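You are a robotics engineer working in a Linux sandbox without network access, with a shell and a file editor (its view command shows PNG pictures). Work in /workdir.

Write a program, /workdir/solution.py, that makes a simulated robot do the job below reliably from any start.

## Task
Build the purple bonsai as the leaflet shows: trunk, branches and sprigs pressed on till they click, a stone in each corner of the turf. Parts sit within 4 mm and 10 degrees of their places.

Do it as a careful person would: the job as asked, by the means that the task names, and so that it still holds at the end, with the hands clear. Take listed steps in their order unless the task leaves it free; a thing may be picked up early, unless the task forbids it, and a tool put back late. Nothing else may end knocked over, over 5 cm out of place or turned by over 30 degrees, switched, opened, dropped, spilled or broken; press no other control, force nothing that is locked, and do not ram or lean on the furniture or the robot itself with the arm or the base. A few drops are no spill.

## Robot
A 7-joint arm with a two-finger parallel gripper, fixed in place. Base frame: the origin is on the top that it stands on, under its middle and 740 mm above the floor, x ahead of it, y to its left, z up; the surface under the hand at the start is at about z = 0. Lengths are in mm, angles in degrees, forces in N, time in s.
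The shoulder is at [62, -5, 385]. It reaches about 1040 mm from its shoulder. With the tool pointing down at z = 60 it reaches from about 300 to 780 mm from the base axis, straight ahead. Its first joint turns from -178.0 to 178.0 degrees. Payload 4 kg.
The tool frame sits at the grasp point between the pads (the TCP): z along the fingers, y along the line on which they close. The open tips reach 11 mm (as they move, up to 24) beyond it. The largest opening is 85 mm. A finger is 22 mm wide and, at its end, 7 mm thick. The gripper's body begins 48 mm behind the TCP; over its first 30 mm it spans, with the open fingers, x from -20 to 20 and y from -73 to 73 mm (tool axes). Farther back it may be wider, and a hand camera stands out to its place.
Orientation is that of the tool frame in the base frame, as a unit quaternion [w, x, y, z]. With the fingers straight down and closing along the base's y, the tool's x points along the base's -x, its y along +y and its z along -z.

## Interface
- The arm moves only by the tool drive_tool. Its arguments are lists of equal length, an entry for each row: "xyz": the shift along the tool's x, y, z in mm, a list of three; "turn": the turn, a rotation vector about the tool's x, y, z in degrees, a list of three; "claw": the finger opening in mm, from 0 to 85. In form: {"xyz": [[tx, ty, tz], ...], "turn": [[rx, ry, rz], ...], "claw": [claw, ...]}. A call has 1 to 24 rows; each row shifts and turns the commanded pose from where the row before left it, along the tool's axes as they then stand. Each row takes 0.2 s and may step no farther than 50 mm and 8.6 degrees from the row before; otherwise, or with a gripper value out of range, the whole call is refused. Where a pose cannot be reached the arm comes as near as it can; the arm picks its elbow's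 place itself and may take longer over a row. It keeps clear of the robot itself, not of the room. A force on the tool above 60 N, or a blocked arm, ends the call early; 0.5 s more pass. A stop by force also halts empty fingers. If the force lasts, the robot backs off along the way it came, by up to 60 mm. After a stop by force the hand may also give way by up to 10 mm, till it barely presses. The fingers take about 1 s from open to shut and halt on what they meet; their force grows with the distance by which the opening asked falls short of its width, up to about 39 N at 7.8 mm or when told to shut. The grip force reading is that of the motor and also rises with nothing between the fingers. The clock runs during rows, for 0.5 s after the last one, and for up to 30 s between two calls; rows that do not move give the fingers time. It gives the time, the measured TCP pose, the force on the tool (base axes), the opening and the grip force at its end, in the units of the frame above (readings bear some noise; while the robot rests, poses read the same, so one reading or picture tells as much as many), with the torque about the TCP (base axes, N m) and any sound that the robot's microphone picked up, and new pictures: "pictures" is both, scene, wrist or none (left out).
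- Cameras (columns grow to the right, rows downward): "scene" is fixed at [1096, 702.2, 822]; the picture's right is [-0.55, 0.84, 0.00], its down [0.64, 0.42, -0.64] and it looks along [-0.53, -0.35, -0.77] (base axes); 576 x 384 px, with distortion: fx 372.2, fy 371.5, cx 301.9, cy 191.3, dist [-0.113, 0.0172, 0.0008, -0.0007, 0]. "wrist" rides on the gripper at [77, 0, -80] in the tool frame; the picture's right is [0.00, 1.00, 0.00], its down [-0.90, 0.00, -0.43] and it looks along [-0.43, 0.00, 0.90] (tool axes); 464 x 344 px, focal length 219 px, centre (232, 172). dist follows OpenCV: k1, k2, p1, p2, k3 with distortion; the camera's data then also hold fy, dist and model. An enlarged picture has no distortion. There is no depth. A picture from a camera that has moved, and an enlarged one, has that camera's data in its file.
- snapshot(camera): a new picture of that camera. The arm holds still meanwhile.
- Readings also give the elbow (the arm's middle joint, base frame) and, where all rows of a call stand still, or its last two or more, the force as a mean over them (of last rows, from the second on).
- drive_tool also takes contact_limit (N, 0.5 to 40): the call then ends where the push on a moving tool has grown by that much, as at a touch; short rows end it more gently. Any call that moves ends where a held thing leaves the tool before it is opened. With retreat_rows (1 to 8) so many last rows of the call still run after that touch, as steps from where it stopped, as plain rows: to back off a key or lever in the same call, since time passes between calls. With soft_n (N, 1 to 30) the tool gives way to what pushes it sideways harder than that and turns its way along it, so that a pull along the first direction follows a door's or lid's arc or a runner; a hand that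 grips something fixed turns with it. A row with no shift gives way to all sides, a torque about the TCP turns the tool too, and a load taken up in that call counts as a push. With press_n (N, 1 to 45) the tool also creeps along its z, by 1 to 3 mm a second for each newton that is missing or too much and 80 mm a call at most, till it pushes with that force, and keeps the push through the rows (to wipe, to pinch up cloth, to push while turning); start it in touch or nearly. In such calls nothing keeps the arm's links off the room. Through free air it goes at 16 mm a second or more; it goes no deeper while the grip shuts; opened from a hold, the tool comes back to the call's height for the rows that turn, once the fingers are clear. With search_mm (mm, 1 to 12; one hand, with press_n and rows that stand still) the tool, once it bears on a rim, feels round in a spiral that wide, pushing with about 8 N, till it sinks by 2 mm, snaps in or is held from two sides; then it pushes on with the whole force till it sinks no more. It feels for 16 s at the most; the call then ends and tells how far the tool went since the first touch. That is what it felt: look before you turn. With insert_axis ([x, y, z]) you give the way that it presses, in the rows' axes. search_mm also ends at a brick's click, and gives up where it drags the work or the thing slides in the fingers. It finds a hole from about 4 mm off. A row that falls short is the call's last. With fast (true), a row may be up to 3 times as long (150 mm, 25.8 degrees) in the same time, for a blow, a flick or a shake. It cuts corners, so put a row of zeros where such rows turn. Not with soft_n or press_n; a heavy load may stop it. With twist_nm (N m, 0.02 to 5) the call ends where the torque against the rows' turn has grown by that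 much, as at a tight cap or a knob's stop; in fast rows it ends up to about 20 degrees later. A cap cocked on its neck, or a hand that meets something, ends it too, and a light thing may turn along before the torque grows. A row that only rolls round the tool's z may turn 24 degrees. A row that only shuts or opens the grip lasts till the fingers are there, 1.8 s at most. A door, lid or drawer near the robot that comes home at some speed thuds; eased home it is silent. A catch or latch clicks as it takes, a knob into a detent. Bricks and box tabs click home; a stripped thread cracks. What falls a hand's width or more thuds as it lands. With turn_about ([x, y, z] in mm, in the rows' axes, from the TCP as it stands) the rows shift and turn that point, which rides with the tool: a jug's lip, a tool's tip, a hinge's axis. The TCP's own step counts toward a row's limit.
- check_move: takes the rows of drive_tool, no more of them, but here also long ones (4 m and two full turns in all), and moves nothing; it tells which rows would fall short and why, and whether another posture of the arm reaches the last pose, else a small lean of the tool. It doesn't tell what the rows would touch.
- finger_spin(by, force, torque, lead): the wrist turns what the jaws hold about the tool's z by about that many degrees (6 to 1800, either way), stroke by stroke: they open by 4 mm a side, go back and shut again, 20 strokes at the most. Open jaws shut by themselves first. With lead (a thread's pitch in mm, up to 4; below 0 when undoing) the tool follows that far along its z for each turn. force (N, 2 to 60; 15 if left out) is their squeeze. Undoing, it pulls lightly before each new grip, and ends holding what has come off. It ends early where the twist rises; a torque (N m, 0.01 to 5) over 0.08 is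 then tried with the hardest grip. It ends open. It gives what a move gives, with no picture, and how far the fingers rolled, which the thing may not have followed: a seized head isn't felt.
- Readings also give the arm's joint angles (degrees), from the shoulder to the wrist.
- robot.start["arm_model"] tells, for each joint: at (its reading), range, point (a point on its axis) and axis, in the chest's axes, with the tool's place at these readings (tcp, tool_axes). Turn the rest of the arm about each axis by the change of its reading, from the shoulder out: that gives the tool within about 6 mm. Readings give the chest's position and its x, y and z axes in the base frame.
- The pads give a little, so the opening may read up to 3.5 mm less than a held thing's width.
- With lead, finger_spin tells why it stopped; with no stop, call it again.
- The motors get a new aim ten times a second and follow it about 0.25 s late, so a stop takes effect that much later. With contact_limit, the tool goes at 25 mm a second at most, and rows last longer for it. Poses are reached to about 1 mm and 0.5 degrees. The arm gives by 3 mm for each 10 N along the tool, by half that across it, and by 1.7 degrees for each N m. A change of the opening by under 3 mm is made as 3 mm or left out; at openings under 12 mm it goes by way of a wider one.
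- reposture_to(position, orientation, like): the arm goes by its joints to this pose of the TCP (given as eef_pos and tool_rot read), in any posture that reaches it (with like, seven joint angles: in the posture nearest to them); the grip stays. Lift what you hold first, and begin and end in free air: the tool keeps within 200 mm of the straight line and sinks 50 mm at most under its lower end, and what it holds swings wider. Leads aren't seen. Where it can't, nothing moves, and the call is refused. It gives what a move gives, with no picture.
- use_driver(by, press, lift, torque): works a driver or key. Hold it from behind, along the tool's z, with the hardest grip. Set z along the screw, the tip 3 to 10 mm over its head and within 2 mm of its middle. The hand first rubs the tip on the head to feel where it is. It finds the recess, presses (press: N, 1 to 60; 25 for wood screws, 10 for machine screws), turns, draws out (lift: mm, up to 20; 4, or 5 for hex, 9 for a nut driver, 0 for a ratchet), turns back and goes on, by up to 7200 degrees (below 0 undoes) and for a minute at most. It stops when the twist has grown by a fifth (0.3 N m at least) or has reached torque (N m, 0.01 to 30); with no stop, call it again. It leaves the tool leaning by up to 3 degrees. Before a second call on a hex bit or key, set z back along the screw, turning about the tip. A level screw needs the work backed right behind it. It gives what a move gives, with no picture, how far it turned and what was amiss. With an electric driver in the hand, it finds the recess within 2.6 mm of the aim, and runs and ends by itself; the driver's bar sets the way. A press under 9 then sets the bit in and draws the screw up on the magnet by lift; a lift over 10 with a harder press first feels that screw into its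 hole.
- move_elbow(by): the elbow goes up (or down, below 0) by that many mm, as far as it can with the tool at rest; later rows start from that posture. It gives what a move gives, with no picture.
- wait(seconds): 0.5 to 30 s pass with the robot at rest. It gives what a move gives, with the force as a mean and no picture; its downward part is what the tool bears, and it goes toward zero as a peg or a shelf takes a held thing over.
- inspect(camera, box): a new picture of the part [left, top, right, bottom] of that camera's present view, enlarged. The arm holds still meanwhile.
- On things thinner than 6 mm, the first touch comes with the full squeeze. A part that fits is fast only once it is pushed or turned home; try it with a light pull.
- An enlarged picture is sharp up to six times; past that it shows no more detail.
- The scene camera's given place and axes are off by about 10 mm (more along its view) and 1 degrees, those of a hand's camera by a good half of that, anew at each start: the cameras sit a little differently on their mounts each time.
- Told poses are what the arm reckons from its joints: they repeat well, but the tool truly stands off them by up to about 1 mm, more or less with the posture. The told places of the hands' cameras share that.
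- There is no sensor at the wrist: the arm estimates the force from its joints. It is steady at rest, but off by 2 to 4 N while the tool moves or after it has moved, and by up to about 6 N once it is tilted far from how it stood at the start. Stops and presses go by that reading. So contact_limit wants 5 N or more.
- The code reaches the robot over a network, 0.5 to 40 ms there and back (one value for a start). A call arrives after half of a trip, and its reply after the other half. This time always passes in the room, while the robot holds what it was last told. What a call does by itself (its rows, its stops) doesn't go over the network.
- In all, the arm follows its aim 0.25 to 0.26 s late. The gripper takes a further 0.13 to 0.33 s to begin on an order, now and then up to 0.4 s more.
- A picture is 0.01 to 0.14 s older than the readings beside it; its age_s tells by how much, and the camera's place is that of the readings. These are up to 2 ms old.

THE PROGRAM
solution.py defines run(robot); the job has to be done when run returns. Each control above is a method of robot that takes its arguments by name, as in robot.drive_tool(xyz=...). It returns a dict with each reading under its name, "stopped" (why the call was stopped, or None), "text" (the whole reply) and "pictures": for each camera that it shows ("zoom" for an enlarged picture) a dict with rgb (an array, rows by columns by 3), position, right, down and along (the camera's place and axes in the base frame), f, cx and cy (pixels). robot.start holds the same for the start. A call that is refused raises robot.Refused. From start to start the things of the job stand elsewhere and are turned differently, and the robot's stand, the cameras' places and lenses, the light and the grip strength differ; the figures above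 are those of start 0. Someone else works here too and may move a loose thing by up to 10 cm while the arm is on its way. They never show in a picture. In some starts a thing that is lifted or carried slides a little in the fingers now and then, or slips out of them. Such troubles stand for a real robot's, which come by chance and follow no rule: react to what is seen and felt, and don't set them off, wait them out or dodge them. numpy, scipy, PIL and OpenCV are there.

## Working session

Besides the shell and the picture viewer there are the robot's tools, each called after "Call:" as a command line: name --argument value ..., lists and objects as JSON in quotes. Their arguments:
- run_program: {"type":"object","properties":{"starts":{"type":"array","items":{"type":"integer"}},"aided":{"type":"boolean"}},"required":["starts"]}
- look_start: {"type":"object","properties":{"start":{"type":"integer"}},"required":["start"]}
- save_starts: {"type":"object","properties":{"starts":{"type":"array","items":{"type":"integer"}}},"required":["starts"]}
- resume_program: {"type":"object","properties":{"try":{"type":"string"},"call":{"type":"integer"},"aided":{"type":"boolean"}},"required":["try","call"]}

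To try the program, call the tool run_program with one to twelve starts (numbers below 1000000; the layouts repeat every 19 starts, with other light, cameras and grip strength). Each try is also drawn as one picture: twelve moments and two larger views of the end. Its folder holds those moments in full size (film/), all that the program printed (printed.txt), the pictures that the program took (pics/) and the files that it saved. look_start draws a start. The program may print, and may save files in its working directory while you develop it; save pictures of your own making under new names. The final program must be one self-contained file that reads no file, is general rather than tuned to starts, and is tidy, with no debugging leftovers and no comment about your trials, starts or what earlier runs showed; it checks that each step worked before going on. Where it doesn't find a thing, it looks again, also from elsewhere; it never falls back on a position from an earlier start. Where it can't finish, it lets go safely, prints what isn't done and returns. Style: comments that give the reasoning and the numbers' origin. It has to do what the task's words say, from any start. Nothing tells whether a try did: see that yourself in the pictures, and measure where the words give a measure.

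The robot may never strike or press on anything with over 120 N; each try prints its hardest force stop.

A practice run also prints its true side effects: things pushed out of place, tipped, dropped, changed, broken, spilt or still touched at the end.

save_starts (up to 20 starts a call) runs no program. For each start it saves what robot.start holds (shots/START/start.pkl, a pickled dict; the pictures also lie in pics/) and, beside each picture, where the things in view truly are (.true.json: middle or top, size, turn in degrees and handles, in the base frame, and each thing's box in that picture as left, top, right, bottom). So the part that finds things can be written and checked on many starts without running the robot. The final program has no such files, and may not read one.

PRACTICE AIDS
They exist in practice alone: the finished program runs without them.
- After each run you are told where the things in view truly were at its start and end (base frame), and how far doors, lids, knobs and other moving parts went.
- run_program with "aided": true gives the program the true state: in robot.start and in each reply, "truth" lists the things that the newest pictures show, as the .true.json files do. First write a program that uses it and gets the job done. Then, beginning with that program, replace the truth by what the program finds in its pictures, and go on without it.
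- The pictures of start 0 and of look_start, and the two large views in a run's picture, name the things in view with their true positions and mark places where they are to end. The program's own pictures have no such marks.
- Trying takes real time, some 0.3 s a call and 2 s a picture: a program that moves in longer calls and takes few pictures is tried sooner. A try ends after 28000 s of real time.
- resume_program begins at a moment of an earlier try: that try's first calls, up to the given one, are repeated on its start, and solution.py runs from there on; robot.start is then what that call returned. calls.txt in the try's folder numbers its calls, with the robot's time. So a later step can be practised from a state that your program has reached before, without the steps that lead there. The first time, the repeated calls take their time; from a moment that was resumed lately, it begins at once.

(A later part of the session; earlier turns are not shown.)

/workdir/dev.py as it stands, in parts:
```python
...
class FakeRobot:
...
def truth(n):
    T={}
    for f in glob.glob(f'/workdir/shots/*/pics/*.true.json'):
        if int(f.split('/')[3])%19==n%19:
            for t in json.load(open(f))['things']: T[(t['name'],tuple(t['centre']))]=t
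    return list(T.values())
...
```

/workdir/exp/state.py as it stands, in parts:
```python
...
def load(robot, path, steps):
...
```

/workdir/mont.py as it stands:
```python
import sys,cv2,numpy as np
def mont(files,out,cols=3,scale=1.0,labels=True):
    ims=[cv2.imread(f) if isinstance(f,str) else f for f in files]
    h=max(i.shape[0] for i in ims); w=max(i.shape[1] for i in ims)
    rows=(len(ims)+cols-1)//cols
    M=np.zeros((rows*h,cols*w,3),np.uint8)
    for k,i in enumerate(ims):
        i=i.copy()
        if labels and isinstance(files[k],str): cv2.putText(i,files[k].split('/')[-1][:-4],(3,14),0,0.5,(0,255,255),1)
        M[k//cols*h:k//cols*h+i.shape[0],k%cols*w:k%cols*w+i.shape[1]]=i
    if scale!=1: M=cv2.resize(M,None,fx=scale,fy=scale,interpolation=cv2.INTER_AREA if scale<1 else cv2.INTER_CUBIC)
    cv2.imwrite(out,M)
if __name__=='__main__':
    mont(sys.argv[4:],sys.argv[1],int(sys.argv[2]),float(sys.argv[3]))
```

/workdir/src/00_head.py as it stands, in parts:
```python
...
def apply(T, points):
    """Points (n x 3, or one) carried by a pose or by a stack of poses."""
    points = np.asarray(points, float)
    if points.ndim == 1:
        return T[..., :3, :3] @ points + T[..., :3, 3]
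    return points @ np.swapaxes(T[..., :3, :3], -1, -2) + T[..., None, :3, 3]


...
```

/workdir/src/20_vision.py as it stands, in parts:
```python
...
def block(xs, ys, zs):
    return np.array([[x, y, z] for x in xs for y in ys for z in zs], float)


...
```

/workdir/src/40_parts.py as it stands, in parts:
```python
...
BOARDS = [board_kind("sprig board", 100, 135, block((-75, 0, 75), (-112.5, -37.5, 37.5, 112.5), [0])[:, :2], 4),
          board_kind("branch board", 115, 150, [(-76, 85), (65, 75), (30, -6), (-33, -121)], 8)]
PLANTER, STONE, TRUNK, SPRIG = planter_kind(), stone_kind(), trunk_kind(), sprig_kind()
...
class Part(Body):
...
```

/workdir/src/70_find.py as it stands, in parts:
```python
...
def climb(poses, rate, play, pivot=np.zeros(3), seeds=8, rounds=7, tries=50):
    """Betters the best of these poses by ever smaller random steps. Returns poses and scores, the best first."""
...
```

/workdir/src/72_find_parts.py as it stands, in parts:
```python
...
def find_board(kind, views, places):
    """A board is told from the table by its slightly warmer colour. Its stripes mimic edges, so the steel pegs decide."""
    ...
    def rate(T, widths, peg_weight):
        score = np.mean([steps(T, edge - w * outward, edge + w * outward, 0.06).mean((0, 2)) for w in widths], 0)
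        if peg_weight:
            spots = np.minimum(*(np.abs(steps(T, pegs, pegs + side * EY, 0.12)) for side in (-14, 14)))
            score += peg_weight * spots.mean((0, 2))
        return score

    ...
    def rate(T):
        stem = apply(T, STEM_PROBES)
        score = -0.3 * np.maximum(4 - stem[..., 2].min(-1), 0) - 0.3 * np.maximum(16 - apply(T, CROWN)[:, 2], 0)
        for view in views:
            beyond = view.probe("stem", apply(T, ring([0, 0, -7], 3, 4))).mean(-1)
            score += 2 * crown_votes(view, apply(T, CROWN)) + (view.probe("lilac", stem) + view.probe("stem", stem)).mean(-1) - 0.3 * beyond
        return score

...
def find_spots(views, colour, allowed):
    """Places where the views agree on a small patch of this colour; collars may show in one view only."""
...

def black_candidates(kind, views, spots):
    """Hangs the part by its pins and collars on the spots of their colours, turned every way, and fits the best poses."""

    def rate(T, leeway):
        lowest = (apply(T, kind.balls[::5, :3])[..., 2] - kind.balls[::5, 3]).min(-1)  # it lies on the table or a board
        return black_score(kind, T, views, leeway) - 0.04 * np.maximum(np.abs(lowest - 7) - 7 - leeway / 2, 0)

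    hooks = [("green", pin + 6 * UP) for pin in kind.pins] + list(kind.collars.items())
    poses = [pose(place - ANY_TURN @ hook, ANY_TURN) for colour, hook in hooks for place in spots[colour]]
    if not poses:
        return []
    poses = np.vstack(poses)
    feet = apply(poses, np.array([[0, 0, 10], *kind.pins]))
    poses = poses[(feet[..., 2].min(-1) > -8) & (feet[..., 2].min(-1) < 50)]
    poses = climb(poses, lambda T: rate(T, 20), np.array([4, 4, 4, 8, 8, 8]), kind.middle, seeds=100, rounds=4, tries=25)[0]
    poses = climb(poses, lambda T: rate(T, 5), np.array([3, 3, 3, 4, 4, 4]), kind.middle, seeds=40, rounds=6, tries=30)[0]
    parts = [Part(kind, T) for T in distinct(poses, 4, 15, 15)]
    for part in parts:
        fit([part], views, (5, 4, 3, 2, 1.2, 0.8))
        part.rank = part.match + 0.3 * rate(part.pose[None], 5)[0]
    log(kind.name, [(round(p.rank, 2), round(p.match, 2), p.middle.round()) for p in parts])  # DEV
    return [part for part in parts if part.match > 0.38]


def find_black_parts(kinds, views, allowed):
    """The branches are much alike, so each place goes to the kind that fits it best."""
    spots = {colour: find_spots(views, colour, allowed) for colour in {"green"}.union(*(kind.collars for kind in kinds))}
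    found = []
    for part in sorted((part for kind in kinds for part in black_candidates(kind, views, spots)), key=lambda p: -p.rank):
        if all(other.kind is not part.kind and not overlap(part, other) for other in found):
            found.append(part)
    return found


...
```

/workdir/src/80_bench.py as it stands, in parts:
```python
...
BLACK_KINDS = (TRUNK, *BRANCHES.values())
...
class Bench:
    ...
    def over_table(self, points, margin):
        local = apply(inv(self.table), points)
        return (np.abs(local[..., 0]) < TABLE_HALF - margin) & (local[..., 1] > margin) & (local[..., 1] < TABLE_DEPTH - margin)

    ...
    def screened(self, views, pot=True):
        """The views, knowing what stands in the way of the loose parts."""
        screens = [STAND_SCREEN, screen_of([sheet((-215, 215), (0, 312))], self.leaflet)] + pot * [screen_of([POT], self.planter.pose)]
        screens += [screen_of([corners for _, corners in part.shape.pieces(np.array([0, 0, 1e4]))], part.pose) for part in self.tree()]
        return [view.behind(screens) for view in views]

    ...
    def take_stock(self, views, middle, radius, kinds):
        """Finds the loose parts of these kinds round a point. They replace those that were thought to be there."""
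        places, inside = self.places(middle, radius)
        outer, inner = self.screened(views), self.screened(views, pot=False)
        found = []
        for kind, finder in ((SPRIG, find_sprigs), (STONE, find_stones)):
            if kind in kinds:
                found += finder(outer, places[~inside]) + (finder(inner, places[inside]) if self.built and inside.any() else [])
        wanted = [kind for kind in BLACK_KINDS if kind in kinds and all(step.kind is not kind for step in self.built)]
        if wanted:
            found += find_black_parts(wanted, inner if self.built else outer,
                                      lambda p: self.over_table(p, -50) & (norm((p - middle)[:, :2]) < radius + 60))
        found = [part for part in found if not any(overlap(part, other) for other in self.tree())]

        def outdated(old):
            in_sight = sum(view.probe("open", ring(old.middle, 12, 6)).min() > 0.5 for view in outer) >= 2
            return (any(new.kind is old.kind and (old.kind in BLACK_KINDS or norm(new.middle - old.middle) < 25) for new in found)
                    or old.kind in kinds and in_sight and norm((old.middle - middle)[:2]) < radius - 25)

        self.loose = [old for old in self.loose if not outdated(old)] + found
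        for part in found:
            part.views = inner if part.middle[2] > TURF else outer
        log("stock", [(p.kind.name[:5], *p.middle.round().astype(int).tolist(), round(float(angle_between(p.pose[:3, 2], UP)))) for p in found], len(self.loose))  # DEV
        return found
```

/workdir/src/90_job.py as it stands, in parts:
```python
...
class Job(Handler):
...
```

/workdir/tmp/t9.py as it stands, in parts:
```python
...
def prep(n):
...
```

```bash
cd /workdir && cat src/85_hold.py src/90_job.py exp/state.py exp/e6.py tmp/t16.py
```

```text
# ---------------------------------------------------------------- taking, holding and laying down

class Step:
    """One part's place on the planter, and how far the peg or pin there goes into it."""

    def __init__(self, name, kind, seat, depth=0.0, mate=None):
        self.name, self.kind, self.seat, self.depth, self.mate = name, kind, seat, depth, mate
        self.turns = level_poses([0, 0, 0], 15 if kind is SPRIG else 360)  # a sprig is round


def leaflet_steps():
    """In the leaflet's order. Within one of its pictures the lower pins come first, while the hand has room there."""
    steps = [Step(f"stone {k + 1}", STONE, place) for k, place in enumerate(STONE_PLACES)] + [Step("trunk", TRUNK, TRUNK_SEAT, 17.4)]
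    pins = {"trunk": [("trunk's tip", TRUNK_SEAT @ pose(TRUNK_TIP))]}
    for colour, (top, azimuth) in STUBS.items():
        kind, seat = BRANCHES[colour], TRUNK_SEAT @ pose(top, rot(azimuth * UP))
        steps.append(Step(kind.name, kind, seat, PEG_LENGTH))
        pins[colour] = [(f"{kind.name}'s pin {k + 1}", seat @ pose(pin)) for k, pin in enumerate(kind.pins)]
    for group in (pins["trunk"] + pins["blue"], pins["red"], pins["yellow"]):
        steps += [Step(f"sprig on the {name}", SPRIG, seat, PIN_LENGTH) for name, seat in sorted(group, key=lambda pin: pin[1][2, 3])]
    return steps


class Handler(Bench):
    def rate(self, kind, poses, chosen, obstacles):
        """Costs and postures (poses x chosen grips) of the hand at a part that stands at one of these poses."""
        tools = (np.reshape(poses, (-1, 1, 4, 4)) @ kind.grips["tool"][chosen])
        widths = np.broadcast_to(kind.grips["width"][chosen], tools.shape[:2])
        cost, q = rate_grips(self.kin, obstacles, tools.reshape(-1, 4, 4), widths.ravel(), kind.spare, self.arm.joints)
        return cost.reshape(tools.shape[:2]), q.reshape(*tools.shape[:2], 7)

    def seat_costs(self, step, without):
        """For each grip, the cost of putting the part in its place with it."""
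        grips = step.kind.grips
        cost = np.full(len(grips["tool"]), np.inf)
        cost[grips["firm"]] = self.rate(step.kind, self.planter.pose @ step.seat, grips["firm"], self.obstacles(without))[0][0]
        if step.kind is SPRIG:  # grips that differ only by a turn about the stem serve alike
            family = np.unique(grips["tool"][:, 2].round(2) + 0.0, axis=0, return_inverse=True)[1].ravel()
            cost = np.array([cost[family == k].min() for k in range(family.max() + 1)])[family]
        return cost + grips["cost"]

    def pick_costs(self, part):
        cost, q = self.rate(part.kind, part.pose, slice(None), self.obstacles(part))
        return cost[0] + part.tried * 3, q[0]

    def free_spots(self, obstacles, count=5):
        """Places on the bare table with much room round them and in easy reach."""
        places = apply(self.table, block(np.arange(-540, 541, 20), np.arange(100, 500, 20), [0]))
        room = cKDTree(obstacles.balls[obstacles.balls[:, 2] < 250, :2]).query(places[:, :2])[0]
        merit = np.minimum(room, 130) - 0.3 * np.maximum(np.abs(norm(places - self.kin.shoulder * [1, 1, 0]) - 560) - 120, 0)
        merit[obstacles.block_gap((places + 12 * UP)[:, None]) < 10] = -np.inf
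        return [T[:3, 3] for T in distinct(pose(places[np.argsort(-merit)]), count, 55, 0)]

    def plan_rests(self, kind, seat_cost, obstacles):
        """Poses to lay a part down in, each with the cost of getting it from there to its place."""
        rests = (level_poses(self.free_spots(obstacles), 30)[:, None] @ np.array(kind.rests)).reshape(-1, 4, 4)
        rests = rests[obstacles.load_gap(shifted(rests, 9 * UP), kind.balls) > 6]
        finals = some_best(seat_cost, 60)
        if not len(rests) or not len(finals):
            raise Trouble(f"no way to turn the {kind.name} over")
        onward = (self.rate(kind, rests, finals, obstacles)[0] + seat_cost[finals]).min(1)
        return rests, np.minimum(onward, 25)  # a poor rest may still lead to a better one

    def locate(self, part):
        """Looks at a part from two sides, and farther round if it is not there any more."""
        DEV["tag"] = "locate"  # DEV
        for distance, radius in ((230, part.kind.reach + 55), (330, part.kind.reach + 130)):
            views = self.look_round(part.middle, distance, radius, 2 if distance < 300 else 3, (88, 70, 55, 42))
            kinds = {SPRIG, STONE, part.kind} if distance < 300 else {SPRIG, STONE, *BLACK_KINDS}
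            found = [new for new in self.take_stock(views, part.middle, radius - 15, kinds) if new.kind is part.kind]
            if found:
                new = min(found, key=lambda new: norm(new.middle - part.middle))
                if distance > 300:
                    raise Trouble(f"the {part.kind.name} lies elsewhere")
                new.tried = part.tried if norm(new.middle - part.middle) < 6 else 0
                sharpen(new, new.views)
                return new
        self.loose = [other for other in self.loose if other is not part]
        raise Trouble(f"the {part.kind.name} is gone")

    def fetch(self, step):
        """Takes a part for this step, if need be by way of laying it down otherwise. Returns when it is held ready."""
        kind = step.kind
        for _ in range(4):
            if not any(part.kind is kind for part in self.loose):
                self.survey()
            parts = [part for part in self.loose if part.kind is kind]
            if not parts:
                raise Trouble(f"no {kind.name} is to be found")
            seat_cost = self.seat_costs(step, parts[0] if len(parts) == 1 else None)
            costs = [self.pick_costs(part)[0] for part in parts]
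            ranks = [min((cost + seat_cost).min(), cost.min() + 20, 60) + 4 * part.failures for cost, part in zip(costs, parts)]
            log("ranks", np.array(ranks))  # DEV
            self.target = parts[np.argmin(ranks)]
            part = self.target = self.locate(self.target)
            cost, q = self.pick_costs(part)
            log("pick", np.isfinite(cost).sum(), "seat", np.isfinite(seat_cost).sum(), "both", np.isfinite(cost + seat_cost).sum(), "best %.1f" % (cost + seat_cost).min())  # DEV
            if (cost + seat_cost).min() < 12:
                return self.pick(part, cost + seat_cost, q)
            obstacles = self.obstacles(part)
            rests, onward = self.plan_rests(kind, seat_cost, obstacles)
            picks, best = some_best(cost + kind.grips["cost"], 60), some_best(onward, 100)
            total = np.full(len(cost), np.inf)
            if len(picks):
                total[picks] = (self.rate(kind, rests[best], picks, obstacles)[0] + onward[best, None]).min(0)
            total += cost + kind.grips["cost"]
            log("regrasp %.1f" % total.min(), len(rests))  # DEV
            if (cost + seat_cost).min() < total.min() + 4:
                return self.pick(part, cost + seat_cost, q)
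            self.pick(part, total, q)
            self.lay_down(rests, onward)
        raise Trouble(f"the {kind.name} does not come to lie in a useful way")

    def pick(self, part, cost, q):
        arm, kind, grips = self.arm, part.kind, part.kind.grips
        for k in np.argsort(cost)[:8]:
            if np.isfinite(cost[k]):
                arm.grip(grips["width"][k] + kind.spare)
                if self.travel(q[k], part.pose @ grips["tool"][k] @ pose([0, 0, -BACK_OFF]), self.obstacles()):
                    break
        else:
            raise Trouble(f"the {kind.name} is out of reach")
        part.tried = part.tried + (norm(grips["tool"][:, :3, 3] - grips["tool"][k, :3, 3]) < 12) * (angle_between(grips["tool"][:, :3, 1], grips["tool"][k, :3, 1]) < 20)
        log("grip", k, "cost %.1f" % cost[k], "width", grips["width"][k], "z in part", grips["tool"][k, :3, 2], "at", grips["tool"][k, :3, 3], "z", (part.pose @ grips["tool"][k])[:3, 2])  # DEV
        DEV["tag"] = "before"  # DEV
        view = self.screened([arm.look(part.middle, kind.reach + 12)], pot=part.middle[2] < TURF)
        before = part.pose
        if presence(part, view) < 0.3:
            raise Trouble(f"the {kind.name} has been moved")
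        sharpen(part, part.views + view)
        log("sharpened", gap(before, part.pose), "match %.2f" % part.match, part.pose[:3, 3], part.pose[:3, 0], part.pose[:3, 2]); note_truth(kind.name)  # DEV
        at = part.pose @ grips["tool"][k]
        at = shifted(at, max(2.0 - apply(at, hand_corners(grips["width"][k]))[:, 2].min(), 0) * UP)
        arm.glide(at @ pose([0, 0, -38]), 15)
        if arm.line(at, 5, contact_limit=7) and gap(arm.tool, at)[0] > 2.5:
            arm.line(at @ pose([0, 0, -BACK_OFF]), 12)
            raise Trouble(f"the fingers met something on their way to the {kind.name}")
        arm.grip(0)
        arm.rest()
        self.loose.remove(part)
        self.held = Part(kind, inv(arm.tool) @ part.pose, (2.5, 1.0, 2.5, 3, 8, 3))
        self.held.held, self.held.width, self.origin = True, grips["width"][k], part
        self.check_hold()
        if arm.line(shifted(arm.aim, LIFT * UP), 5, contact_limit=25):
            raise Trouble(f"the {kind.name} does not come free")
        self.measure_held()

    def check_hold(self):
        """The pads read up to 3.5 mm under a part's width, a sprig's crown gives by 10 mm, and limbs are knotty."""
        short = self.held.width - self.arm.opening
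        if not -6 < short < (14 if self.held.width > 40 else 7) or self.arm.opening < 3:
            raise Trouble(f"the {self.held.kind.name} is not in the fingers")

    def measure_held(self):
        arm, held = self.arm, self.held
        self.check_hold()
        DEV["tag"] = "held"  # DEV
        view = arm.look(apply(arm.tool, held.middle), held.kind.reach + 10)
        before = held.pose
        find_in_hand(held, view, arm.opening)
        log("in hand", (held.pose - before)[:3, 3], rotvec(held.pose[:3, :3] @ before[:3, :3].T), "match %.2f" % held.match, held.seen, held.spread); note_truth(held.kind.name, arm.tool @ held.pose)  # DEV

    def bring(self, goals, extra=0.0):
        """Carries the held part over the best of these goals, and returns that."""
        held, obstacles = self.held, self.obstacles()
        tools = goals @ inv(held.pose)
        cost, q = rate_grips(self.kin, obstacles, tools, np.full(len(tools), held.width), held.kind.spare, self.arm.joints)
        cost += extra
        log("bring", np.sort(cost)[:4])  # DEV
        for k in np.argsort(cost)[:6]:
            if np.isfinite(cost[k]) and self.travel(q[k], shifted(tools[k], LIFT * UP), obstacles):
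                self.check_hold()
                return goals[k]
        raise Trouble(f"no way to carry the {held.kind.name} there")

    def let_go(self):
        arm, held = self.arm, self.held
        arm.grip(held.width + held.kind.spare)
        self.held = None
        arm.line(arm.aim @ pose([0, 0, -BACK_OFF]), 10)

    def lay_down(self, rests, onward):
        arm = self.arm
        rest = self.bring(rests, onward)
        at = rest @ inv(self.held.pose)
        arm.glide(shifted(at, 8 * UP), 10)
        arm.line(shifted(at, -1 * UP), 2, contact_limit=5)
        self.loose.append(Part(self.held.kind, rest))
        self.let_go()


def some_best(cost, count):
    """Indices of finite costs: the best, and an even spread of the rest for variety."""
    order = np.argsort(cost)[:np.isfinite(cost).sum()]
    rest = order[count // 2:]
    return np.r_[order[:count // 2], rest[::max(2 * len(rest) // count, 1)]].astype(int)


# ---------------------------------------------------------------- building

class Job(Handler):
    def assembly(self, play, pivot=(0, 0, 0)):
        """The planter and all that is on it, as one body. Stones lie less exactly, so they only hide things."""
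        solids, limbs = [(COLOURS[colour], corners) for colour, corners in PLANTER.shape.solids], []
        for step in self.built:
            shape = step.kind.shape
            solids += [("hidden" if step.kind is STONE else COLOURS[colour], apply(step.seat, corners)) for colour, corners in shape.solids]
            limbs += [placed_balls(step.seat, limb) for limb in shape.limbs]
        return Body(Shape(solids, limbs), self.planter.pose, play, pivot=pivot)

    def check_planter(self):
        DEV["tag"] = "planter"  # DEV
        view = self.arm.look(apply(self.planter.pose, [0, 0, 90]), 140)
        body = self.assembly((3, 3, 0.3, 0.05, 0.05, 1.5))
        fit([body], [view.behind([self.held])], (6, 4, 2.5, 1.5, 1, 0.7))
        log("planter moved", (body.pose - self.planter.pose)[:3, 3], gap(body.pose, self.planter.pose)[1], "match %.2f" % body.match, body.seen)  # DEV
        if body.match < 0.3:
            raise Trouble("the planter has been moved")
        self.planter.pose = body.pose

    def line_up(self, step, place, height):
        """Brings the held part so high over its place, and measures both in one picture. Returns the tool pose
        at which the part is home."""
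        arm, held = self.arm, self.held
        arm.glide(shifted(self.planter.pose @ place @ inv(held.pose), height * UP), 8)
        DEV["tag"] = "lineup"  # DEV
        view = arm.look(apply(self.planter.pose @ place, [0, 0, height]), {SPRIG: 30, STONE: 45}.get(step.kind, 60))
        body = self.assembly((1.2, 1.2, 0.4, 0.2, 0.2, 0.5), place[:3, 3])
        before = held.pose
        held.play = np.array([1.0, 0.7, 1.0, 1.5, 2, 1.5])
        fit([held, body], [view])
        log("line up: held", (held.pose - before)[:3, 3], rotvec(held.pose[:3, :3] @ before[:3, :3].T), "match %.2f" % held.match, held.seen, "target", ((body.pose - self.planter.pose) @ place)[:3, 3], "match %.2f" % body.match, body.seen); note_truth(held.kind.name, arm.tool @ held.pose)  # DEV
        return arm.aim @ inv(arm.tool) @ body.pose @ place @ inv(held.pose)

    def put(self, step):
        arm, held = self.arm, self.held
        goal = self.bring(self.planter.pose @ step.seat @ step.turns)
        place = inv(self.planter.pose) @ goal
        self.check_planter()
        home = self.line_up(step, place, step.depth + 8)
        arm.glide(shifted(home, (step.depth + 4) * UP), 3)
        arm.line(shifted(home, -4 * UP), 2, contact_limit=5 if step.kind is STONE else 8)
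        arm.rest()
        log("touch at", (arm.tool - home)[:3, 3])  # DEV
        if step.kind is not STONE:
            down = (-arm.aim[2, :3]).tolist()
            arm.drive([arm.aim] * 4, press_n=25, insert_axis=down, search_mm=4)
            log("pressed at", (arm.tool - home)[:3, 3])  # DEV
            arm.rest()
            log("rested at", (arm.tool - home)[:3, 3])  # DEV
            arm.drive([shifted(arm.aim, 2 * UP)] * 3)
            log("eased at", (arm.tool - home)[:3, 3])  # DEV
        self.let_go()
        step.seat = place
        self.built.append(step)
        DEV["tag"] = "after"  # DEV
        arm.look(apply(self.planter.pose @ place, step.kind.middle), step.kind.reach + 20)
        note_truth(step.kind.name, self.planter.pose @ place)  # DEV


KINDS = {k.name: k for k in (PLANTER, STONE, SPRIG, *BLACK_KINDS, *BOARDS)}
def dump(job, name):
    a = job.arm
    P = lambda p: (p.kind.name, p.pose)
    save(name, dict(table=job.table, leaflet=job.leaflet, planter=job.planter.pose, mount=a.mount, scene=a.scene.pose, cal=a.scene_is_calibrated, aim=a.aim, claw=a.claw,
        boards=[P(p) for p in job.boards], loose=[P(p) for p in job.loose], built=[(s.name, s.seat) for s in job.built],
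        held=None if job.held is None else (*P(job.held), job.held.width), t=a.reading["t"], start={k: v for k, v in DEV["start"].items() if k != "truth"}))
    log("STATE", name, "t", a.reading["t"])
def load(robot, path, steps):
    S = pickle.load(open(path, "rb"))
    now = robot.start
    class R:
        start = S["start"]
    job = Job(R); a = job.arm; a.robot = robot; a.reading = now; DEV["start"] = S["start"]
    if "joint angles" not in now: a.call("wait", seconds=0.5)
    a.mount, a.scene.pose, a.scene_is_calibrated, a.aim, a.claw = S["mount"], S["scene"], S["cal"], S["aim"], S["claw"]
    job.table, job.leaflet, job.surveyed = S["table"], S["leaflet"], True
    job.planter = Part(PLANTER, S["planter"], play=(15, 15, 0.5, 0.05, 0.05, 5))
    job.boards = [Part(KINDS[k], T) for k, T in S["boards"]]; job.loose = [Part(KINDS[k], T) for k, T in S["loose"]]
    for name, seat in S["built"]:
        s = [s for s in steps if s.name == name][0]; s.seat = seat; job.built.append(s)
    if S["held"]:
        k, T, w = S["held"]; job.held = Part(KINDS[k], T, (2.5, 1.0, 2.5, 3, 8, 3)); job.held.held, job.held.width = True, w
        if k == "sprig": job.held.shape = sprig_shape(min(a.opening / 40, 1))
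    return job
def run(robot):
    import traceback
    DEV["robot"] = robot; DEV["start"] = robot.start
    job = Job(robot); steps = leaflet_steps()
    try:
        job.survey(job.calibrate()); dump(job, "bench")
        for k, step in enumerate(steps):
            log("=====", step.name)
            job.fetch(step); dump(job, "held%d" % k)
            job.put(step); dump(job, "done%d" % k)
    except Exception as e:
        print("trouble at", len(job.built), repr(e)); log(traceback.format_exc())
    save("views", DEV["views"])
# planning dry run on stored survey data
import sys; sys.path.insert(0,'/workdir'); sys.path.insert(0,'/workdir/tmp')
from t9 import *
import dev
for n in [int(a) for a in sys.argv[1:]]:
    B,V,d=prep(n); V=[copy(v) for v in V]
    for v in V: v.screens=v.screens[:1]; v.masks={}
    job=Job(FakeRobot(pickle.load(open(f'/workdir/shots/{n}/start.pkl','rb')))); job.arm.mount=B['mount']
    job.table,job.leaflet,job.surveyed=B['table'],B['leaflet'],True; job.planter=Part(PLANTER,B['planter'])
    near=[v for v in V if v.tag=='near']+[v for v in V if v.tool is None][3:4]; far=[v for v in V if v.tag=='far']+[v for v in V if v.tool is None][1:2]
    job.boards=[find_board(k,job.screened(s),apply(job.table,block(side*np.arange(100,550,20),np.arange(100,450,20),[0]))) for k,s,side in zip(BOARDS,(near,far),(1,-1))]
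    t0=time.time(); job.take_stock([v for v in V if v.tag=='cal']+near+far,apply(job.table,[0,300,0]),800,(SPRIG,STONE,*BLACK_KINDS))
    print(n,len(job.loose),'%.1fs'%(time.time()-t0)); out=[]
    for step in leaflet_steps():
        t0=time.time(); parts=[p for p in job.loose if p.kind is step.kind]
        sc=job.seat_costs(step,parts[0] if len(parts)==1 else None); cs=[job.pick_costs(p)[0] for p in parts]
        k=np.argmin([min((c+sc).min(),c.min()+20,60) for c in cs]); c=cs[k]; txt='%s:%.1f'%(step.kind.name[:3],(c+sc).min())
        if (c+sc).min()>12:
            ob=job.obstacles(parts[k]); rests,on=job.plan_rests(step.kind,sc,ob); picks,best=some_best(c+step.kind.grips['cost'],60),some_best(on,100)
            tot=(job.rate(step.kind,rests[best],picks,ob)[0]+on[best,None]).min(0)+c[picks] if len(picks) else np.array([np.inf])
            txt+='[pick %.1f seat %.1f regrasp %.1f]'%(c.min(),sc.min(),tot.min())
        out.append(txt+('(%.0fs)'%(time.time()-t0) if time.time()-t0>3 else '')); job.loose.remove(parts[k]); job.built.append(step)
    print('  ',' '.join(out))
```

```bash
cd /workdir && cat dev.py tmp/t9.py && cat > tmp/t17.py <<'E'
import sys; sys.path.insert(0,'/workdir'); sys.path.insert(0,'/workdir/tmp')
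from t9 import *
import dev
for n in [int(a) for a in sys.argv[1:]]:
    B,V,d=prep(n); V=[copy(v) for v in V]
    for v in V: v.screens=v.screens[:1]; v.masks={}
    job=Job(FakeRobot(pickle.load(open(f'/workdir/shots/{n}/start.pkl','rb')))); job.arm.mount=B['mount']
    job.table,job.leaflet,job.surveyed=B['table'],B['leaflet'],True; job.planter=Part(PLANTER,B['planter'])
    near=[v for v in V if v.tag=='near']+[v for v in V if v.tool is None][3:4]; far=[v for v in V if v.tag=='far']+[v for v in V if v.tool is None][1:2]
    job.boards=[find_board(k,job.screened(s),apply(job.table,block(side*np.arange(100,550,20),np.arange(100,450,20),[0]))) for k,s,side in zip(BOARDS,(near,far),(1,-1))]
    t0=time.time(); job.take_stock([v for v in V if v.tag=='cal']+near+far,apply(job.table,[0,300,0]),800,(SPRIG,STONE,*BLACK_KINDS))
    print(n,len(job.loose),'%.1fs'%(time.time()-t0), [(p.kind.name[:5], round(p.match,2)) for p in job.loose if p.kind not in (SPRIG,STONE)], sum(p.kind is SPRIG for p in job.loose), sum(p.kind is STONE for p in job.loose))
E
python3 tmp/t17.py 0 3 6 9 10 12 16 18
```

```text
# offline helpers
import sys,os,glob,pickle,json,time
src=''.join(open(f).read() for f in sorted(glob.glob('/workdir/src/*.py')))
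exec(compile(src,'src','exec'),globals())
from mont import mont
np.set_printoptions(precision=2,suppress=True,linewidth=170)
def logview(p,mount=None,bias=0):
    if p['cam']=='scene': return View(p,Body(Shape([]),np.eye(4)))
    tool=shifted(told_camera(p)@inv(NOMINAL_MOUNT),-np.asarray(bias))
    return View(p,hand_body(p['grip']),tool,NOMINAL_MOUNT if mount is None else mount)
def draw(view,bodies,k=1,gamma=0.7,fitted=True):
    keep=view.pose,view.tool
    if fitted and hasattr(view,'fitted'):
        if view.tool is not None: view.tool=view.fitted@inv(view.pose)@view.tool
        view.pose=view.fitted
    im=(255*(view.rgb[...,::-1]/255)**gamma).astype(np.uint8)
    im=cv2.resize(im,None,fx=k,fy=k,interpolation=cv2.INTER_CUBIC)
    o=outline(view,bodies,3)
    if o is not None:
        for u in view.project(o['point'])[0]:
            u=(u+.5)*k-.5; im[int(round(u[1])),int(round(u[0]))]=(255,255,0)
            if k>1: im[int(round(u[1])),int(round(u[0]))-1]=(255,255,0)
    view.pose,view.tool=keep
    return im
def six(M,N=None): 
    N=NOMINAL_MOUNT if N is None else N
    return np.r_[M[:3,3]-N[:3,3],rotvec(M[:3,:3]@N[:3,:3].T)]
def baviews(R,tags):
    ba=pickle.load(open('/workdir/tmp/ba.pkl','rb'))[R]
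    L=[p for p in pickle.load(open(f'/workdir/runs/{R}/log.pkl','rb')) if p['cam']=='wrist']
    V=[]
    for p,C in zip(L,ba['cams']):
        if p['tag'] in tags: V.append(View(p,hand_body(p['grip']),C@inv(ba['mount']),ba['mount']))
    return V
def shapefit(make,theta,sigma,sets,reaches,extra=None,hand=hand_body,view_play=ARM_PLAY,verbose=True):
    """sets: list of (body,views[,others]); joint GN over theta, body poses, view jitter + dilation"""
    theta=np.array(theta,float); t0=theta.copy(); nt=len(theta); sigma=np.broadcast_to(sigma,theta.shape)
    allv=[v for s in sets for v in s[1]]; cam0={id(v):(v.pose,v.tool) for v in allv}; jit={id(v):np.zeros(7) for v in allv}
    for reach in reaches:
        shape=make(theta); alts=[make(theta+0.05*np.eye(nt)[k]) for k in range(nt)]
        N=nt+6*len(sets)+7*len(allv); H=np.zeros((N,N)); g=np.zeros(N)
        H[range(nt),range(nt)]=sigma**-2.; g[:nt]=(t0-theta)/sigma**2
        if extra:
            e0=extra(theta); E=np.array([(extra(theta+0.05*np.eye(nt)[k])-e0)/0.05 for k in range(nt)]).T; H[:nt,:nt]+=E.T@E; g[:nt]-=E.T@e0
        c=nt+6*len(sets); errs=[]
        for si,s in enumerate(sets):
            b=s[0]; b.shape=shape; sl=slice(nt+6*si,nt+6*si+6); H[sl,sl]+=np.diag(b.play**-2.)
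            for v in s[1]:
                pl=np.r_[view_play,0.4]; H[c:c+7,c:c+7]+=np.diag(pl**-2.); g[c:c+7]-=jit[id(v)]/pl**2
                o=measure_outline(v,[b]+(list(s[2]) if len(s)>2 else [])+v.screens,reach)
                if o is not None:
                    o={k:x[o['body']==0] for k,x in o.items()}; T=b.placed(v); eye=apply(inv(T),v.pose[:3,3]); n=len(o['offset'])
                    def pts(sh):
                        P=[p[1] for p in sh.pieces(eye)]; st=np.cumsum([0]+[len(p) for p in P])[o['piece']]; P=np.vstack(P)
                        return P[st+o['corners'][:,0]]*(1-o['share'][:,None])+P[st+o['corners'][:,1]]*o['share'][:,None]
                    if n:
                        p0=pts(shape); pull=o['pull']@T[:3,:3]; J=np.zeros((n,N))
                        for k in range(nt): J[:,k]=np.sum((pts(alts[k])-p0)*pull,1)/0.05
                        J[:,sl]=twist_rows(o,slice(None),T[:3,3],v.tool[:3,:3] if b.held else np.eye(3))
                        if not b.held: J[:,c:c+6]=-twist_rows(o,slice(None),v.pose[:3,3])
                        J[:,c+6]=1; e=o['offset']-jit[id(v)][6]; wd=np.maximum(.3*reach*o['scale'],.5); w=o['clear']/(1+(e/wd)**2)**2/np.maximum(wd,1)**2
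                        H+=J.T@(J*w[:,None]); g+=J.T@(w*e); errs+=list((e/o['scale'])[o['clear']>.5])
                c+=7
        d=np.linalg.solve(H,g); theta+=d[:nt]; c=nt+6*len(sets)
        for si,s in enumerate(sets):
            s[0].pose=nudged(s[0].pose,d[nt+6*si:nt+6*si+6])
            for v in s[1]:
                jit[id(v)]+=d[c:c+7]; c+=7; C,Tl=cam0[id(v)]; v.pose=nudged(C,jit[id(v)])
                if Tl is not None: v.tool=v.pose@inv(C)@Tl
    if verbose: print('median err mm',np.median(np.abs(errs)),len(errs),'dil',np.mean([j[6] for j in jit.values()]),'jit',np.std([j[:6] for j in jit.values()],0))
    for s in sets: s[0].shape=make(theta)
    return theta,np.sqrt(np.diag(np.linalg.inv(H)))[:nt]
def rect(v,T,xr,yr,res,grid=10,gamma=1):
    X,Y=np.meshgrid(np.arange(*xr,res),np.arange(yr[1],yr[0],-res)); P=np.stack([X,Y,0*X],-1)@T[:3,:3].T+T[:3,3]
    im=(255*(sample(v.rgb,v.project(P)[0],0)[...,::-1]/255)**gamma).astype(np.uint8).copy()
    if grid:
        for x in np.arange(np.ceil(xr[0]/grid)*grid,xr[1],grid): u=int((x-xr[0])/res); im[::2,u]=(255,255,0); cv2.putText(im,'%d'%x,(u,10),0,.33,(0,0,255))
        for y in np.arange(np.floor(yr[1]/grid)*grid,yr[0],-grid): u=int((yr[1]-y)/res); im[u,::2]=(255,255,0); cv2.putText(im,'%d'%y,(0,u),0,.33,(0,0,255))
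    return im
def tri(views,pix):
    A=np.zeros((3,3)); b=np.zeros(3)
    for v,u in zip(views,pix):
        r=v.rays(np.array(u,float)); P=np.eye(3)-np.outer(r,r); A+=P; b+=P@v.pose[:3,3]
    X=np.linalg.solve(A,b); return X,[round(float(norm(v.project(X)[0]-u)),1) for v,u in zip(views,pix)]
def lines(im,view,pts,col=(0,255,255),closed=True,k=1):
    uv,z=view.project(np.array(pts,float))
    if (z>5).all(): cv2.polylines(im,[np.round(((uv+.5)*k-.5)*16).astype(np.int32)],closed,col,1,cv2.LINE_AA,4)

class FakeRobot:
    def __init__(s,start): s.start=start
def start_arm(n): return Arm(FakeRobot(pickle.load(open(f'/workdir/shots/{n}/start.pkl','rb'))))
KIN=start_arm(0).kin
def truth(n):
    T={}
    for f in glob.glob(f'/workdir/shots/*/pics/*.true.json'):
        if int(f.split('/')[3])%19==n%19:
            for t in json.load(open(f))['things']: T[(t['name'],tuple(t['centre']))]=t
    return list(T.values())
def runviews(R,mount=None,only=None):
    R=glob.glob(f'/workdir/runs/{R}*')[0] if not R.startswith('/') else R
    M=pickle.load(open(R+'/views.pkl','rb')); F=sorted([f for f in glob.glob(R+'/pics/*.png') if int(os.path.basename(f).split('_')[0])>0],key=lambda f:int(os.path.basename(f).split('_')[0])); V=[]
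    for k,(m,f) in enumerate(zip(M,F)):
        if only is not None and k+1 not in only: V.append(None); continue
        p=dict(m,rgb=cv2.imread(f)[...,::-1])
        if m['tool'] is None: v=View(p,robot_body(KIN,m['q'],m['opening'])); v.pose=m['pose']
        else: v=View(p,hand_body(m['opening']),m['tool'],inv(m['tool'])@m['pose'] if mount is None else mount)
        v.tag=m['tag']; v.number=k+1; v.meta=m; V.append(v)
    return V
SURV={0:'010_start0',3:'010_start3',6:'010_start6',9:'009_start9',10:'010_start10',12:'010_start12',16:'010_start16',18:'010_start18'}
def survey(n,R=None):
    R='/workdir/runs/'+(R or SURV[n]); B=pickle.load(open(R+'/bench.pkl','rb'))
    return B,runviews(R,B['mount'])
import sys; sys.path.insert(0,'/workdir')
from dev import *
LEAFLET=Shape([("white",sheet((-210.4,210.4),(5,306)))])
def prep(n):
    B,V=survey(n)
    sv=[v for v in V if v.tool is None]; old=sv[0].pose; a=start_arm(n)
    for v in (sv[2],sv[0],a.scene):
        C=calibrate_scene(copy(v),B['planter'])
        if C is not None: break
    else: print('no scene cal'); C=old
    sv.append(a.scene)
    for v in sv: v.pose=C
    B['leaflet']=find_leaflet([a.scene],B['planter']); B['table']=find_table([a.scene],B['leaflet'])
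    ps=screen_of([np.vstack([rounded(117,72,14,RIM+1),rounded(117,72,14,56),rounded(102,57,14,0)])],B['planter']); st=screen_of([block((-97, 123), (-135, 220), (50, 104)), drum(60,0,100,440,55,count=8), drum(-55, 175, 100, 600, 35, count=8)])
    L=Body(LEAFLET,B['leaflet'],(10,10,2,2,.1,2)); fit([L],[v.behind([ps]) for v in V if v.tag in('cal','near','far')]+[a.scene],(15,10,6,4,3,2)); B['dl']=six(L.pose,B['leaflet']),L.match; B['leaflet']=L.pose
    scr=[ps,st,screen_of([sheet((-215,215),(0,312))],B['leaflet'])]
    V=[v.behind(scr) for v in V]
    return B,V,six(C,old)
def places_of(B,boards):
    places=apply(B['table'],block(np.arange(-640,660,7),np.arange(-10,640,7),[0]))
    lp=apply(inv(B['planter']),places); ll=apply(inv(B['leaflet']),places)
    places=places[((np.abs(lp[:,0])>112)|(np.abs(lp[:,1])>67))&((np.abs(ll[:,0])>215)|(ll[:,1]<-5))]
    for b in boards: places[np.all(np.abs(apply(inv(b.pose),places))<=b.kind.core[-1],1),2]=14
    return places
if __name__=='__main__':
  ims=[]
  for n in SURV:
    B,V,d=prep(n); tab=B['table']; TT=truth(n)
    views=[v for v in V if v.tag in ('near','far','cal')]+[v for v in V if v.tool is None][1::2]
    bs=[find_board(BOARDS[0],[v for v in V if v.tag=='near']+views[-1:],apply(tab,block(np.arange(100,500,16),np.arange(100,400,16),[0]))),find_board(BOARDS[1],[v for v in V if v.tag=='far']+views[-2:-1],apply(tab,block(np.arange(-550,-150,16),np.arange(100,400,16),[0])))]
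    for b,tag in zip(bs,('near','far')):
            im=np.median([rect(v,shifted(b.pose,14*UP),(-140,140),(-170,170),1.6,0) for v in V if v.tag==tag],0).astype(np.uint8)
            a,c=b.kind.core[-1,:2]; f=lambda x,y:(int((x+140)/1.6),int((170-y)/1.6))
            cv2.rectangle(im,f(-a,c),f(a,-c),(255,0,0),1)
            for x,y,z in b.kind.pins: cv2.circle(im,f(x,y),6,(255,0,0),1)
            ims.append(im)
    places=places_of(B,bs)
    t0=time.time(); S=find_sprigs(views,places); t1=time.time(); ST=find_stones(views,places); t2=time.time()
    out=[]
    for p in S:
        c=apply(p.pose,[0,0,30]); t=min([t for t in TT if 'sprig' in t['name']],key=lambda t:norm(c-t['centre'])); d=norm(c-t['centre'])
        out.append('%.0f/%.0f'%(d,angle_between(p.pose[:3,2],UP)-t['tilt']) if d<25 else '(%d %d %d t%d)'%(*c,angle_between(p.pose[:3,2],UP)))
    print(n,len(S),' '.join(out),'%.1fs'%(t1-t0)); out=[]
    for p in ST:
        c=apply(p.pose,[0,0,10]); t=min([t for t in TT if 'stone' in t['name']],key=lambda t:norm(c-t['centre'])); d=norm(c-t['centre'])
        out.append('%.1f/%.0f/m%.2f'%(d,wrap(azimuth_of(p.pose[:3,0])-t['yaw']),p.match) if d<25 else '(%d %d %d m%.2f)'%(*c,p.match))
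    print('   stones',' '.join(out),'%.1fs'%(t2-t1),'leaflet',B['dl'][0].round(1),round(B['dl'][1],2))
  mont(ims[::2]+ims[1::2],'tmp/m.png',8,1)
0 17 10.4s [('short', np.float64(0.74)), ('forke', np.float64(0.74)), ('trunk', np.float64(0.53))] 10 4
3 18 10.5s [('forke', np.float64(0.76)), ('short', np.float64(0.88)), ('long ', np.float64(0.82)), ('trunk', np.float64(0.72))] 10 4
6 18 11.0s [('long ', np.float64(0.84)), ('forke', np.float64(0.82)), ('short', np.float64(0.85)), ('trunk', np.float64(0.69))] 10 4
9 18 10.3s [('short', np.float64(0.85)), ('forke', np.float64(0.73)), ('trunk', np.float64(0.71)), ('long ', np.float64(0.72))] 10 4
10 18 11.6s [('forke', np.float64(0.74)), ('short', np.float64(0.78)), ('long ', np.float64(0.8)), ('trunk', np.float64(0.69))] 10 4
12 18 10.1s [('forke', np.float64(0.87)), ('long ', np.float64(0.91)), ('short', np.float64(0.75)), ('trunk', np.float64(0.58))] 10 4
16 18 10.9s [('forke', np.float64(0.7)), ('long ', np.float64(0.83)), ('short', np.float64(0.78)), ('trunk', np.float64(0.56))] 10 4
18 17 9.9s [('long ', np.float64(0.85)), ('forke', np.float64(0.74)), ('short', np.float64(0.7))] 10 4
```

```bash
cd /workdir && cat > tmp/t17.py <<'E'
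import sys; sys.path.insert(0,'/workdir'); sys.path.insert(0,'/workdir/tmp')
from t9 import *
import dev
dev.log=lambda *a: print('   ',*a)
for n in [int(a) for a in sys.argv[1:]]:
    B,V,d=prep(n); V=[copy(v) for v in V]
    for v in V: v.screens=v.screens[:1]; v.masks={}
    job=Job(FakeRobot(pickle.load(open(f'/workdir/shots/{n}/start.pkl','rb')))); job.arm.mount=B['mount']
    job.table,job.leaflet,job.surveyed=B['table'],B['leaflet'],True; job.planter=Part(PLANTER,B['planter'])
    near=[v for v in V if v.tag=='near']+[v for v in V if v.tool is None][3:4]; far=[v for v in V if v.tag=='far']+[v for v in V if v.tool is None][1:2]
    print([(t['name'][:6],t['centre']) for t in truth(n) if 'branch' in t['name'] or 'trunk' in t['name']])
    views=job.screened([v for v in V if v.tag=='cal']+near+far)
    allowed=lambda p: job.over_table(p,-50)
    for c in ('green','red','yellow','blue'): print(c,np.array(find_spots(views,c,allowed)).round().tolist())
    find_black_parts(BLACK_KINDS,views,allowed)
E
python3 tmp/t17.py 0 18
```

```text
    scene match 0.08333333333333333
    scene match 0.6447368421052632
[('wrappe', [884.0, 372.0, 45.0]), ('long b', [885.0, 226.0, 50.0]), ('short ', [598.0, 395.0, 26.0]), ('forked', [732.0, 135.0, 23.0])]
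green [[629.0, 380.0, 54.0], [591.0, 353.0, 19.0], [808.0, 393.0, 14.0], [563.0, 396.0, 44.0], [716.0, 102.0, 9.0], [695.0, 151.0, 9.0], [1178.0, 303.0, 79.0], [1171.0, 249.0, 89.0], [719.0, 126.0, 59.0], [892.0, 259.0, 69.0], [1179.0, 192.0, 84.0], [1160.0, 287.0, 94.0], [899.0, 194.0, 84.0]]
red [[837.0, 221.0, 9.0], [929.0, 387.0, 24.0], [934.0, 401.0, 24.0]]
yellow [[615.0, 442.0, 4.0], [882.0, 319.0, 39.0], [889.0, 335.0, 44.0]]
blue [[769.0, 172.0, 29.0], [882.0, 377.0, 74.0], [879.0, 391.0, 69.0]]
    trunk [(np.float64(0.79), np.float64(0.53), array([886., 374.,  43.])), (np.float64(0.66), np.float64(0.4), array([886., 371.,  46.]))]
    long branch [(np.float64(0.47), np.float64(0.31), array([599., 400.,  27.])), (np.float64(0.19), np.float64(0.03), array([1242.,  165.,   71.])), (np.float64(0.19), np.float64(0.03), array([1224.,  136.,   63.])), (np.float64(0.18), np.float64(0.03), array([1240.,  164.,   72.]))]
    short branch [(np.float64(1.03), np.float64(0.74), array([599., 395.,  27.])), (np.float64(0.48), np.float64(0.36), array([731., 137.,  25.]))]
    forked branch [(np.float64(1.02), np.float64(0.74), array([729., 136.,  21.])), (np.float64(0.67), np.float64(0.45), array([596., 392.,  25.]))]
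    scene match 0.6477987421383647
[('wrappe', [649.0, 669.0, 34.0]), ('long b', [460.0, 749.0, 50.0]), ('short ', [389.0, 874.0, 32.0]), ('forked', [423.0, 612.0, 29.0])]
green [[395.0, 637.0, 24.0], [450.0, 637.0, 29.0], [608.0, 598.0, 9.0], [428.0, 610.0, 69.0], [426.0, 878.0, 39.0], [448.0, 781.0, 74.0], [672.0, 1034.0, 59.0], [484.0, 724.0, 74.0], [501.0, 779.0, 59.0], [393.0, 915.0, 19.0], [367.0, 899.0, 59.0], [781.0, 926.0, 84.0], [728.0, 977.0, 99.0], [710.0, 969.0, 109.0]]
red [[419.0, 724.0, 4.0], [618.0, 718.0, 29.0], [631.0, 713.0, 24.0]]
yellow [[368.0, 825.0, 24.0], [688.0, 664.0, 9.0], [376.0, 831.0, 9.0]]
blue [[413.0, 567.0, 14.0], [646.0, 666.0, 59.0], [396.0, 565.0, 24.0]]
    trunk [(np.float64(0.67), np.float64(0.37), array([647., 671.,  35.]))]
    long branch [(np.float64(1.15), np.float64(0.85), array([460., 749.,  50.])), (np.float64(0.59), np.float64(0.42), array([389., 871.,  34.])), (np.float64(0.19), np.float64(0.0), array([819., 977.,  61.])), (np.float64(0.21), np.float64(0.02), array([834., 939.,  62.]))]
    short branch [(np.float64(0.98), np.float64(0.7), array([386., 876.,  32.])), (np.float64(0.64), np.float64(0.39), array([418., 610.,  30.])), (np.float64(0.8), np.float64(0.55), array([463., 753.,  51.]))]
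    forked branch [(np.float64(1.07), np.float64(0.74), array([423., 612.,  32.])), (np.float64(0.93), np.float64(0.59), array([423., 612.,  30.])), (np.float64(0.43), np.float64(0.21), array([406., 601.,  41.])), (np.float64(0.42), np.float64(0.21), array([415., 608.,  40.]))]
```

```bash
cd /workdir && python3 - <<'E'
import re
p='src/72_find_parts.py'; s=open(p).read()
s=s.replace('''def black_candidates(kind, views, spots):''','''def black_candidates(kind, views, spots, allowed):''')
s=s.replace('''    poses = poses[(feet[..., 2].min(-1) > -8) & (feet[..., 2].min(-1) < 50)]
    poses = climb(poses, lambda T: rate(T, 20), np.array([4, 4, 4, 8, 8, 8]), kind.middle, seeds=100, rounds=4, tries=25)[0]
''','''    poses = poses[(feet[..., 2].min(-1) > -8) & (feet[..., 2].min(-1) < 50) & allowed(apply(poses, kind.middle))]
    if not len(poses):
        return []
    poses = climb(poses, lambda T: rate(T, 20), np.array([4, 4, 4, 8, 8, 8]), kind.middle, seeds=100, rounds=4, tries=25)[0]
''')
s=s.replace('black_candidates(kind, views, spots))','black_candidates(kind, views, spots, allowed))')
s=s.replace("part.match > 0.38]","part.match > 0.33]")
open(p,'w').write(s)
p='src/80_bench.py'; s=open(p).read()
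s=s.replace("lambda p: self.over_table(p, -50) & (norm","lambda p: self.over_table(p, -20) & (norm")
open(p,'w').write(s)
E
sed -i 's/job.over_table(p,-50)/job.over_table(p,-20)/' tmp/t17.py; python3 tmp/t17.py 0 | tail -4; timeout 500 python3 tmp/t16.py 0 3 6 9 10 12 16 18
```

```text
    trunk [(np.float64(0.79), np.float64(0.53), array([886., 374.,  43.])), (np.float64(0.66), np.float64(0.4), array([886., 371.,  46.]))]
    long branch [(np.float64(0.49), np.float64(0.34), array([598., 400.,  27.])), (np.float64(0.94), np.float64(0.8), array([885., 225.,  50.])), (np.float64(0.46), np.float64(0.34), array([598., 403.,  32.])), (np.float64(0.48), np.float64(0.41), array([887., 226.,  44.]))]
    short branch [(np.float64(1.04), np.float64(0.74), array([599., 395.,  27.]))]
    forked branch [(np.float64(1.03), np.float64(0.75), array([729., 136.,  21.])), (np.float64(0.67), np.float64(0.45), array([596., 391.,  25.]))]
0 18 9.1s
   sto:5.6 sto:inf[pick 0.6 seat 3.9 regrasp 7.1] sto:5.7 sto:6.5 tru:inf[pick 1.0 seat 1.5 regrasp 27.2] lon:inf[pick 0.9 seat 1.1 regrasp 3.5] sho:1.8 for:inf[pick 0.8 seat 0.9 regrasp 3.4] spr:1.4 spr:2.5 spr:2.7 spr:2.4 spr:3.1 spr:6.5 spr:inf[pick 0.8 seat 1.3 regrasp 6.5] spr:5.7 spr:inf[pick 1.1 seat 1.0 regrasp 4.9] spr:inf[pick 1.4 seat 0.8 regrasp 5.3]
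3 18 10.1s
   sto:5.6 sto:5.7 sto:5.5 sto:inf[pick 2.1 seat 3.9 regrasp 10.3] tru:inf[pick inf seat 1.3 regrasp inf] lon:inf[pick 0.7 seat 1.1 regrasp 3.3] sho:inf[pick 0.7 seat 0.8 regrasp 3.2] for:inf[pick 0.7 seat 0.9 regrasp 3.3] spr:2.1 spr:2.4 spr:2.5 spr:2.3 spr:2.6 spr:3.8 spr:5.0 spr:inf[pick 0.6 seat 0.5 regrasp 3.6] spr:6.0 spr:inf[pick 0.9 seat 0.8 regrasp 3.8]
6 18 10.6s
   sto:5.0 sto:5.5 sto:5.4 sto:5.5 tru:inf[pick 1.3 seat 1.4 regrasp 27.5] lon:inf[pick 0.8 seat 1.0 regrasp 3.3] sho:inf[pick 1.0 seat 0.9 regrasp 3.5] for:inf[pick 0.8 seat 0.8 regrasp 3.0] spr:2.4 spr:3.0 spr:3.3 spr:2.4 spr:4.3 spr:3.7 spr:inf[pick 0.6 seat 1.2 regrasp 3.8] spr:3.7 spr:inf[pick 2.5 seat 0.8 regrasp 5.3] spr:inf[pick 2.3 seat 0.8 regrasp 4.7]
9 18 9.6s
   sto:5.9 sto:5.5 sto:inf[pick 0.6 seat 3.8 regrasp 6.7] sto:inf[pick 0.8 seat 3.8 regrasp 6.9] tru:inf[pick 1.7 seat 1.4 regrasp 27.6] lon:inf[pick 0.8 seat 0.9 regrasp 3.0] sho:inf[pick 0.8 seat 0.9 regrasp 3.2] for:inf[pick 0.7 seat 0.8 regrasp 2.8] spr:1.6 spr:2.2 spr:3.0 spr:2.6 spr:3.2 spr:inf[pick 0.6 seat 0.7 regrasp 3.0] spr:inf[pick 0.6 seat 0.6 regrasp 3.5] spr:inf[pick 0.9 seat 0.6 regrasp 4.2] spr:inf[pick inf seat 0.7 regrasp inf] spr:inf[pick inf seat 1.3 regrasp inf]
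10 18 11.0s
   sto:5.5 sto:5.8 sto:5.9 sto:inf[pick 0.8 seat 4.0 regrasp 7.2] tru:inf[pick 1.3 seat 1.4 regrasp 27.4] lon:inf[pick 0.8 seat 1.1 regrasp 3.6] sho:inf[pick 0.8 seat 1.0 regrasp 3.4] for:inf[pick 0.8 seat 1.0 regrasp 5.1] spr:2.3 spr:2.5 spr:5.0 spr:3.5 spr:inf[pick 0.7 seat 0.7 regrasp 3.6] spr:4.3 spr:inf[pick 0.8 seat 1.1 regrasp 4.2] spr:inf[pick 0.9 seat 0.7 regrasp 4.4] spr:inf[pick 1.2 seat 1.0 regrasp 4.8] spr:inf[pick inf seat 0.8 regrasp inf]
12 18 9.7s
   sto:5.3 sto:inf[pick 0.6 seat 3.9 regrasp 6.7] sto:inf[pick 0.7 seat 3.8 regrasp 6.7] sto:inf[pick 0.7 seat 3.8 regrasp 6.8] tru:inf[pick inf seat 1.3 regrasp inf] lon:inf[pick 0.8 seat 1.1 regrasp 3.3] sho:inf[pick inf seat 0.8 regrasp inf] for:inf[pick 1.1 seat 0.9 regrasp 3.8] spr:2.3 spr:3.0 spr:3.0 spr:2.9 spr:3.6 spr:3.9 spr:inf[pick 0.6 seat 1.4 regrasp 4.9] spr:3.0 spr:inf[pick 1.9 seat 0.7 regrasp 4.5] spr:inf[pick inf seat 0.5 regrasp inf]
16 18 10.8s
   sto:5.9 sto:6.1 sto:5.8 sto:inf[pick 1.2 seat 4.0 regrasp 8.2] tru:inf[pick 1.0 seat 1.5 regrasp 26.9] lon:inf[pick 1.0 seat 1.2 regrasp 4.0] sho:inf[pick inf seat 1.1 regrasp inf] for:2.1 spr:2.8 spr:3.3 spr:3.5 spr:2.7 spr:5.1 spr:7.4 spr:inf[pick 0.8 seat 1.5 regrasp 5.2] spr:inf[pick 1.6 seat 0.7 regrasp 5.5] spr:inf[pick 3.1 seat 1.0 regrasp 7.3] spr:inf[pick inf seat 0.9 regrasp inf]
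18 18 10.1s
   sto:6.2 sto:inf[pick 0.8 seat 4.0 regrasp 7.8] sto:6.2 sto:inf[pick 1.0 seat 3.9 regrasp 7.7] tru:inf[pick 1.0 seat 1.4 regrasp 26.8] lon:inf[pick 0.9 seat 1.1 regrasp 4.0] sho:inf[pick 1.7 seat 1.0 regrasp 9.7] for:inf[pick inf seat 1.0 regrasp inf] spr:2.5 spr:3.4 spr:4.0 spr:4.4 spr:4.6 spr:inf[pick 0.8 seat 1.0 regrasp 4.8] spr:inf[pick 0.9 seat 0.9 regrasp 4.5] spr:inf[pick 1.0 seat 0.7 regrasp 4.7] spr:inf[pick 1.3 seat 0.7 regrasp 4.7] spr:inf[pick inf seat 1.2 regrasp inf]
```

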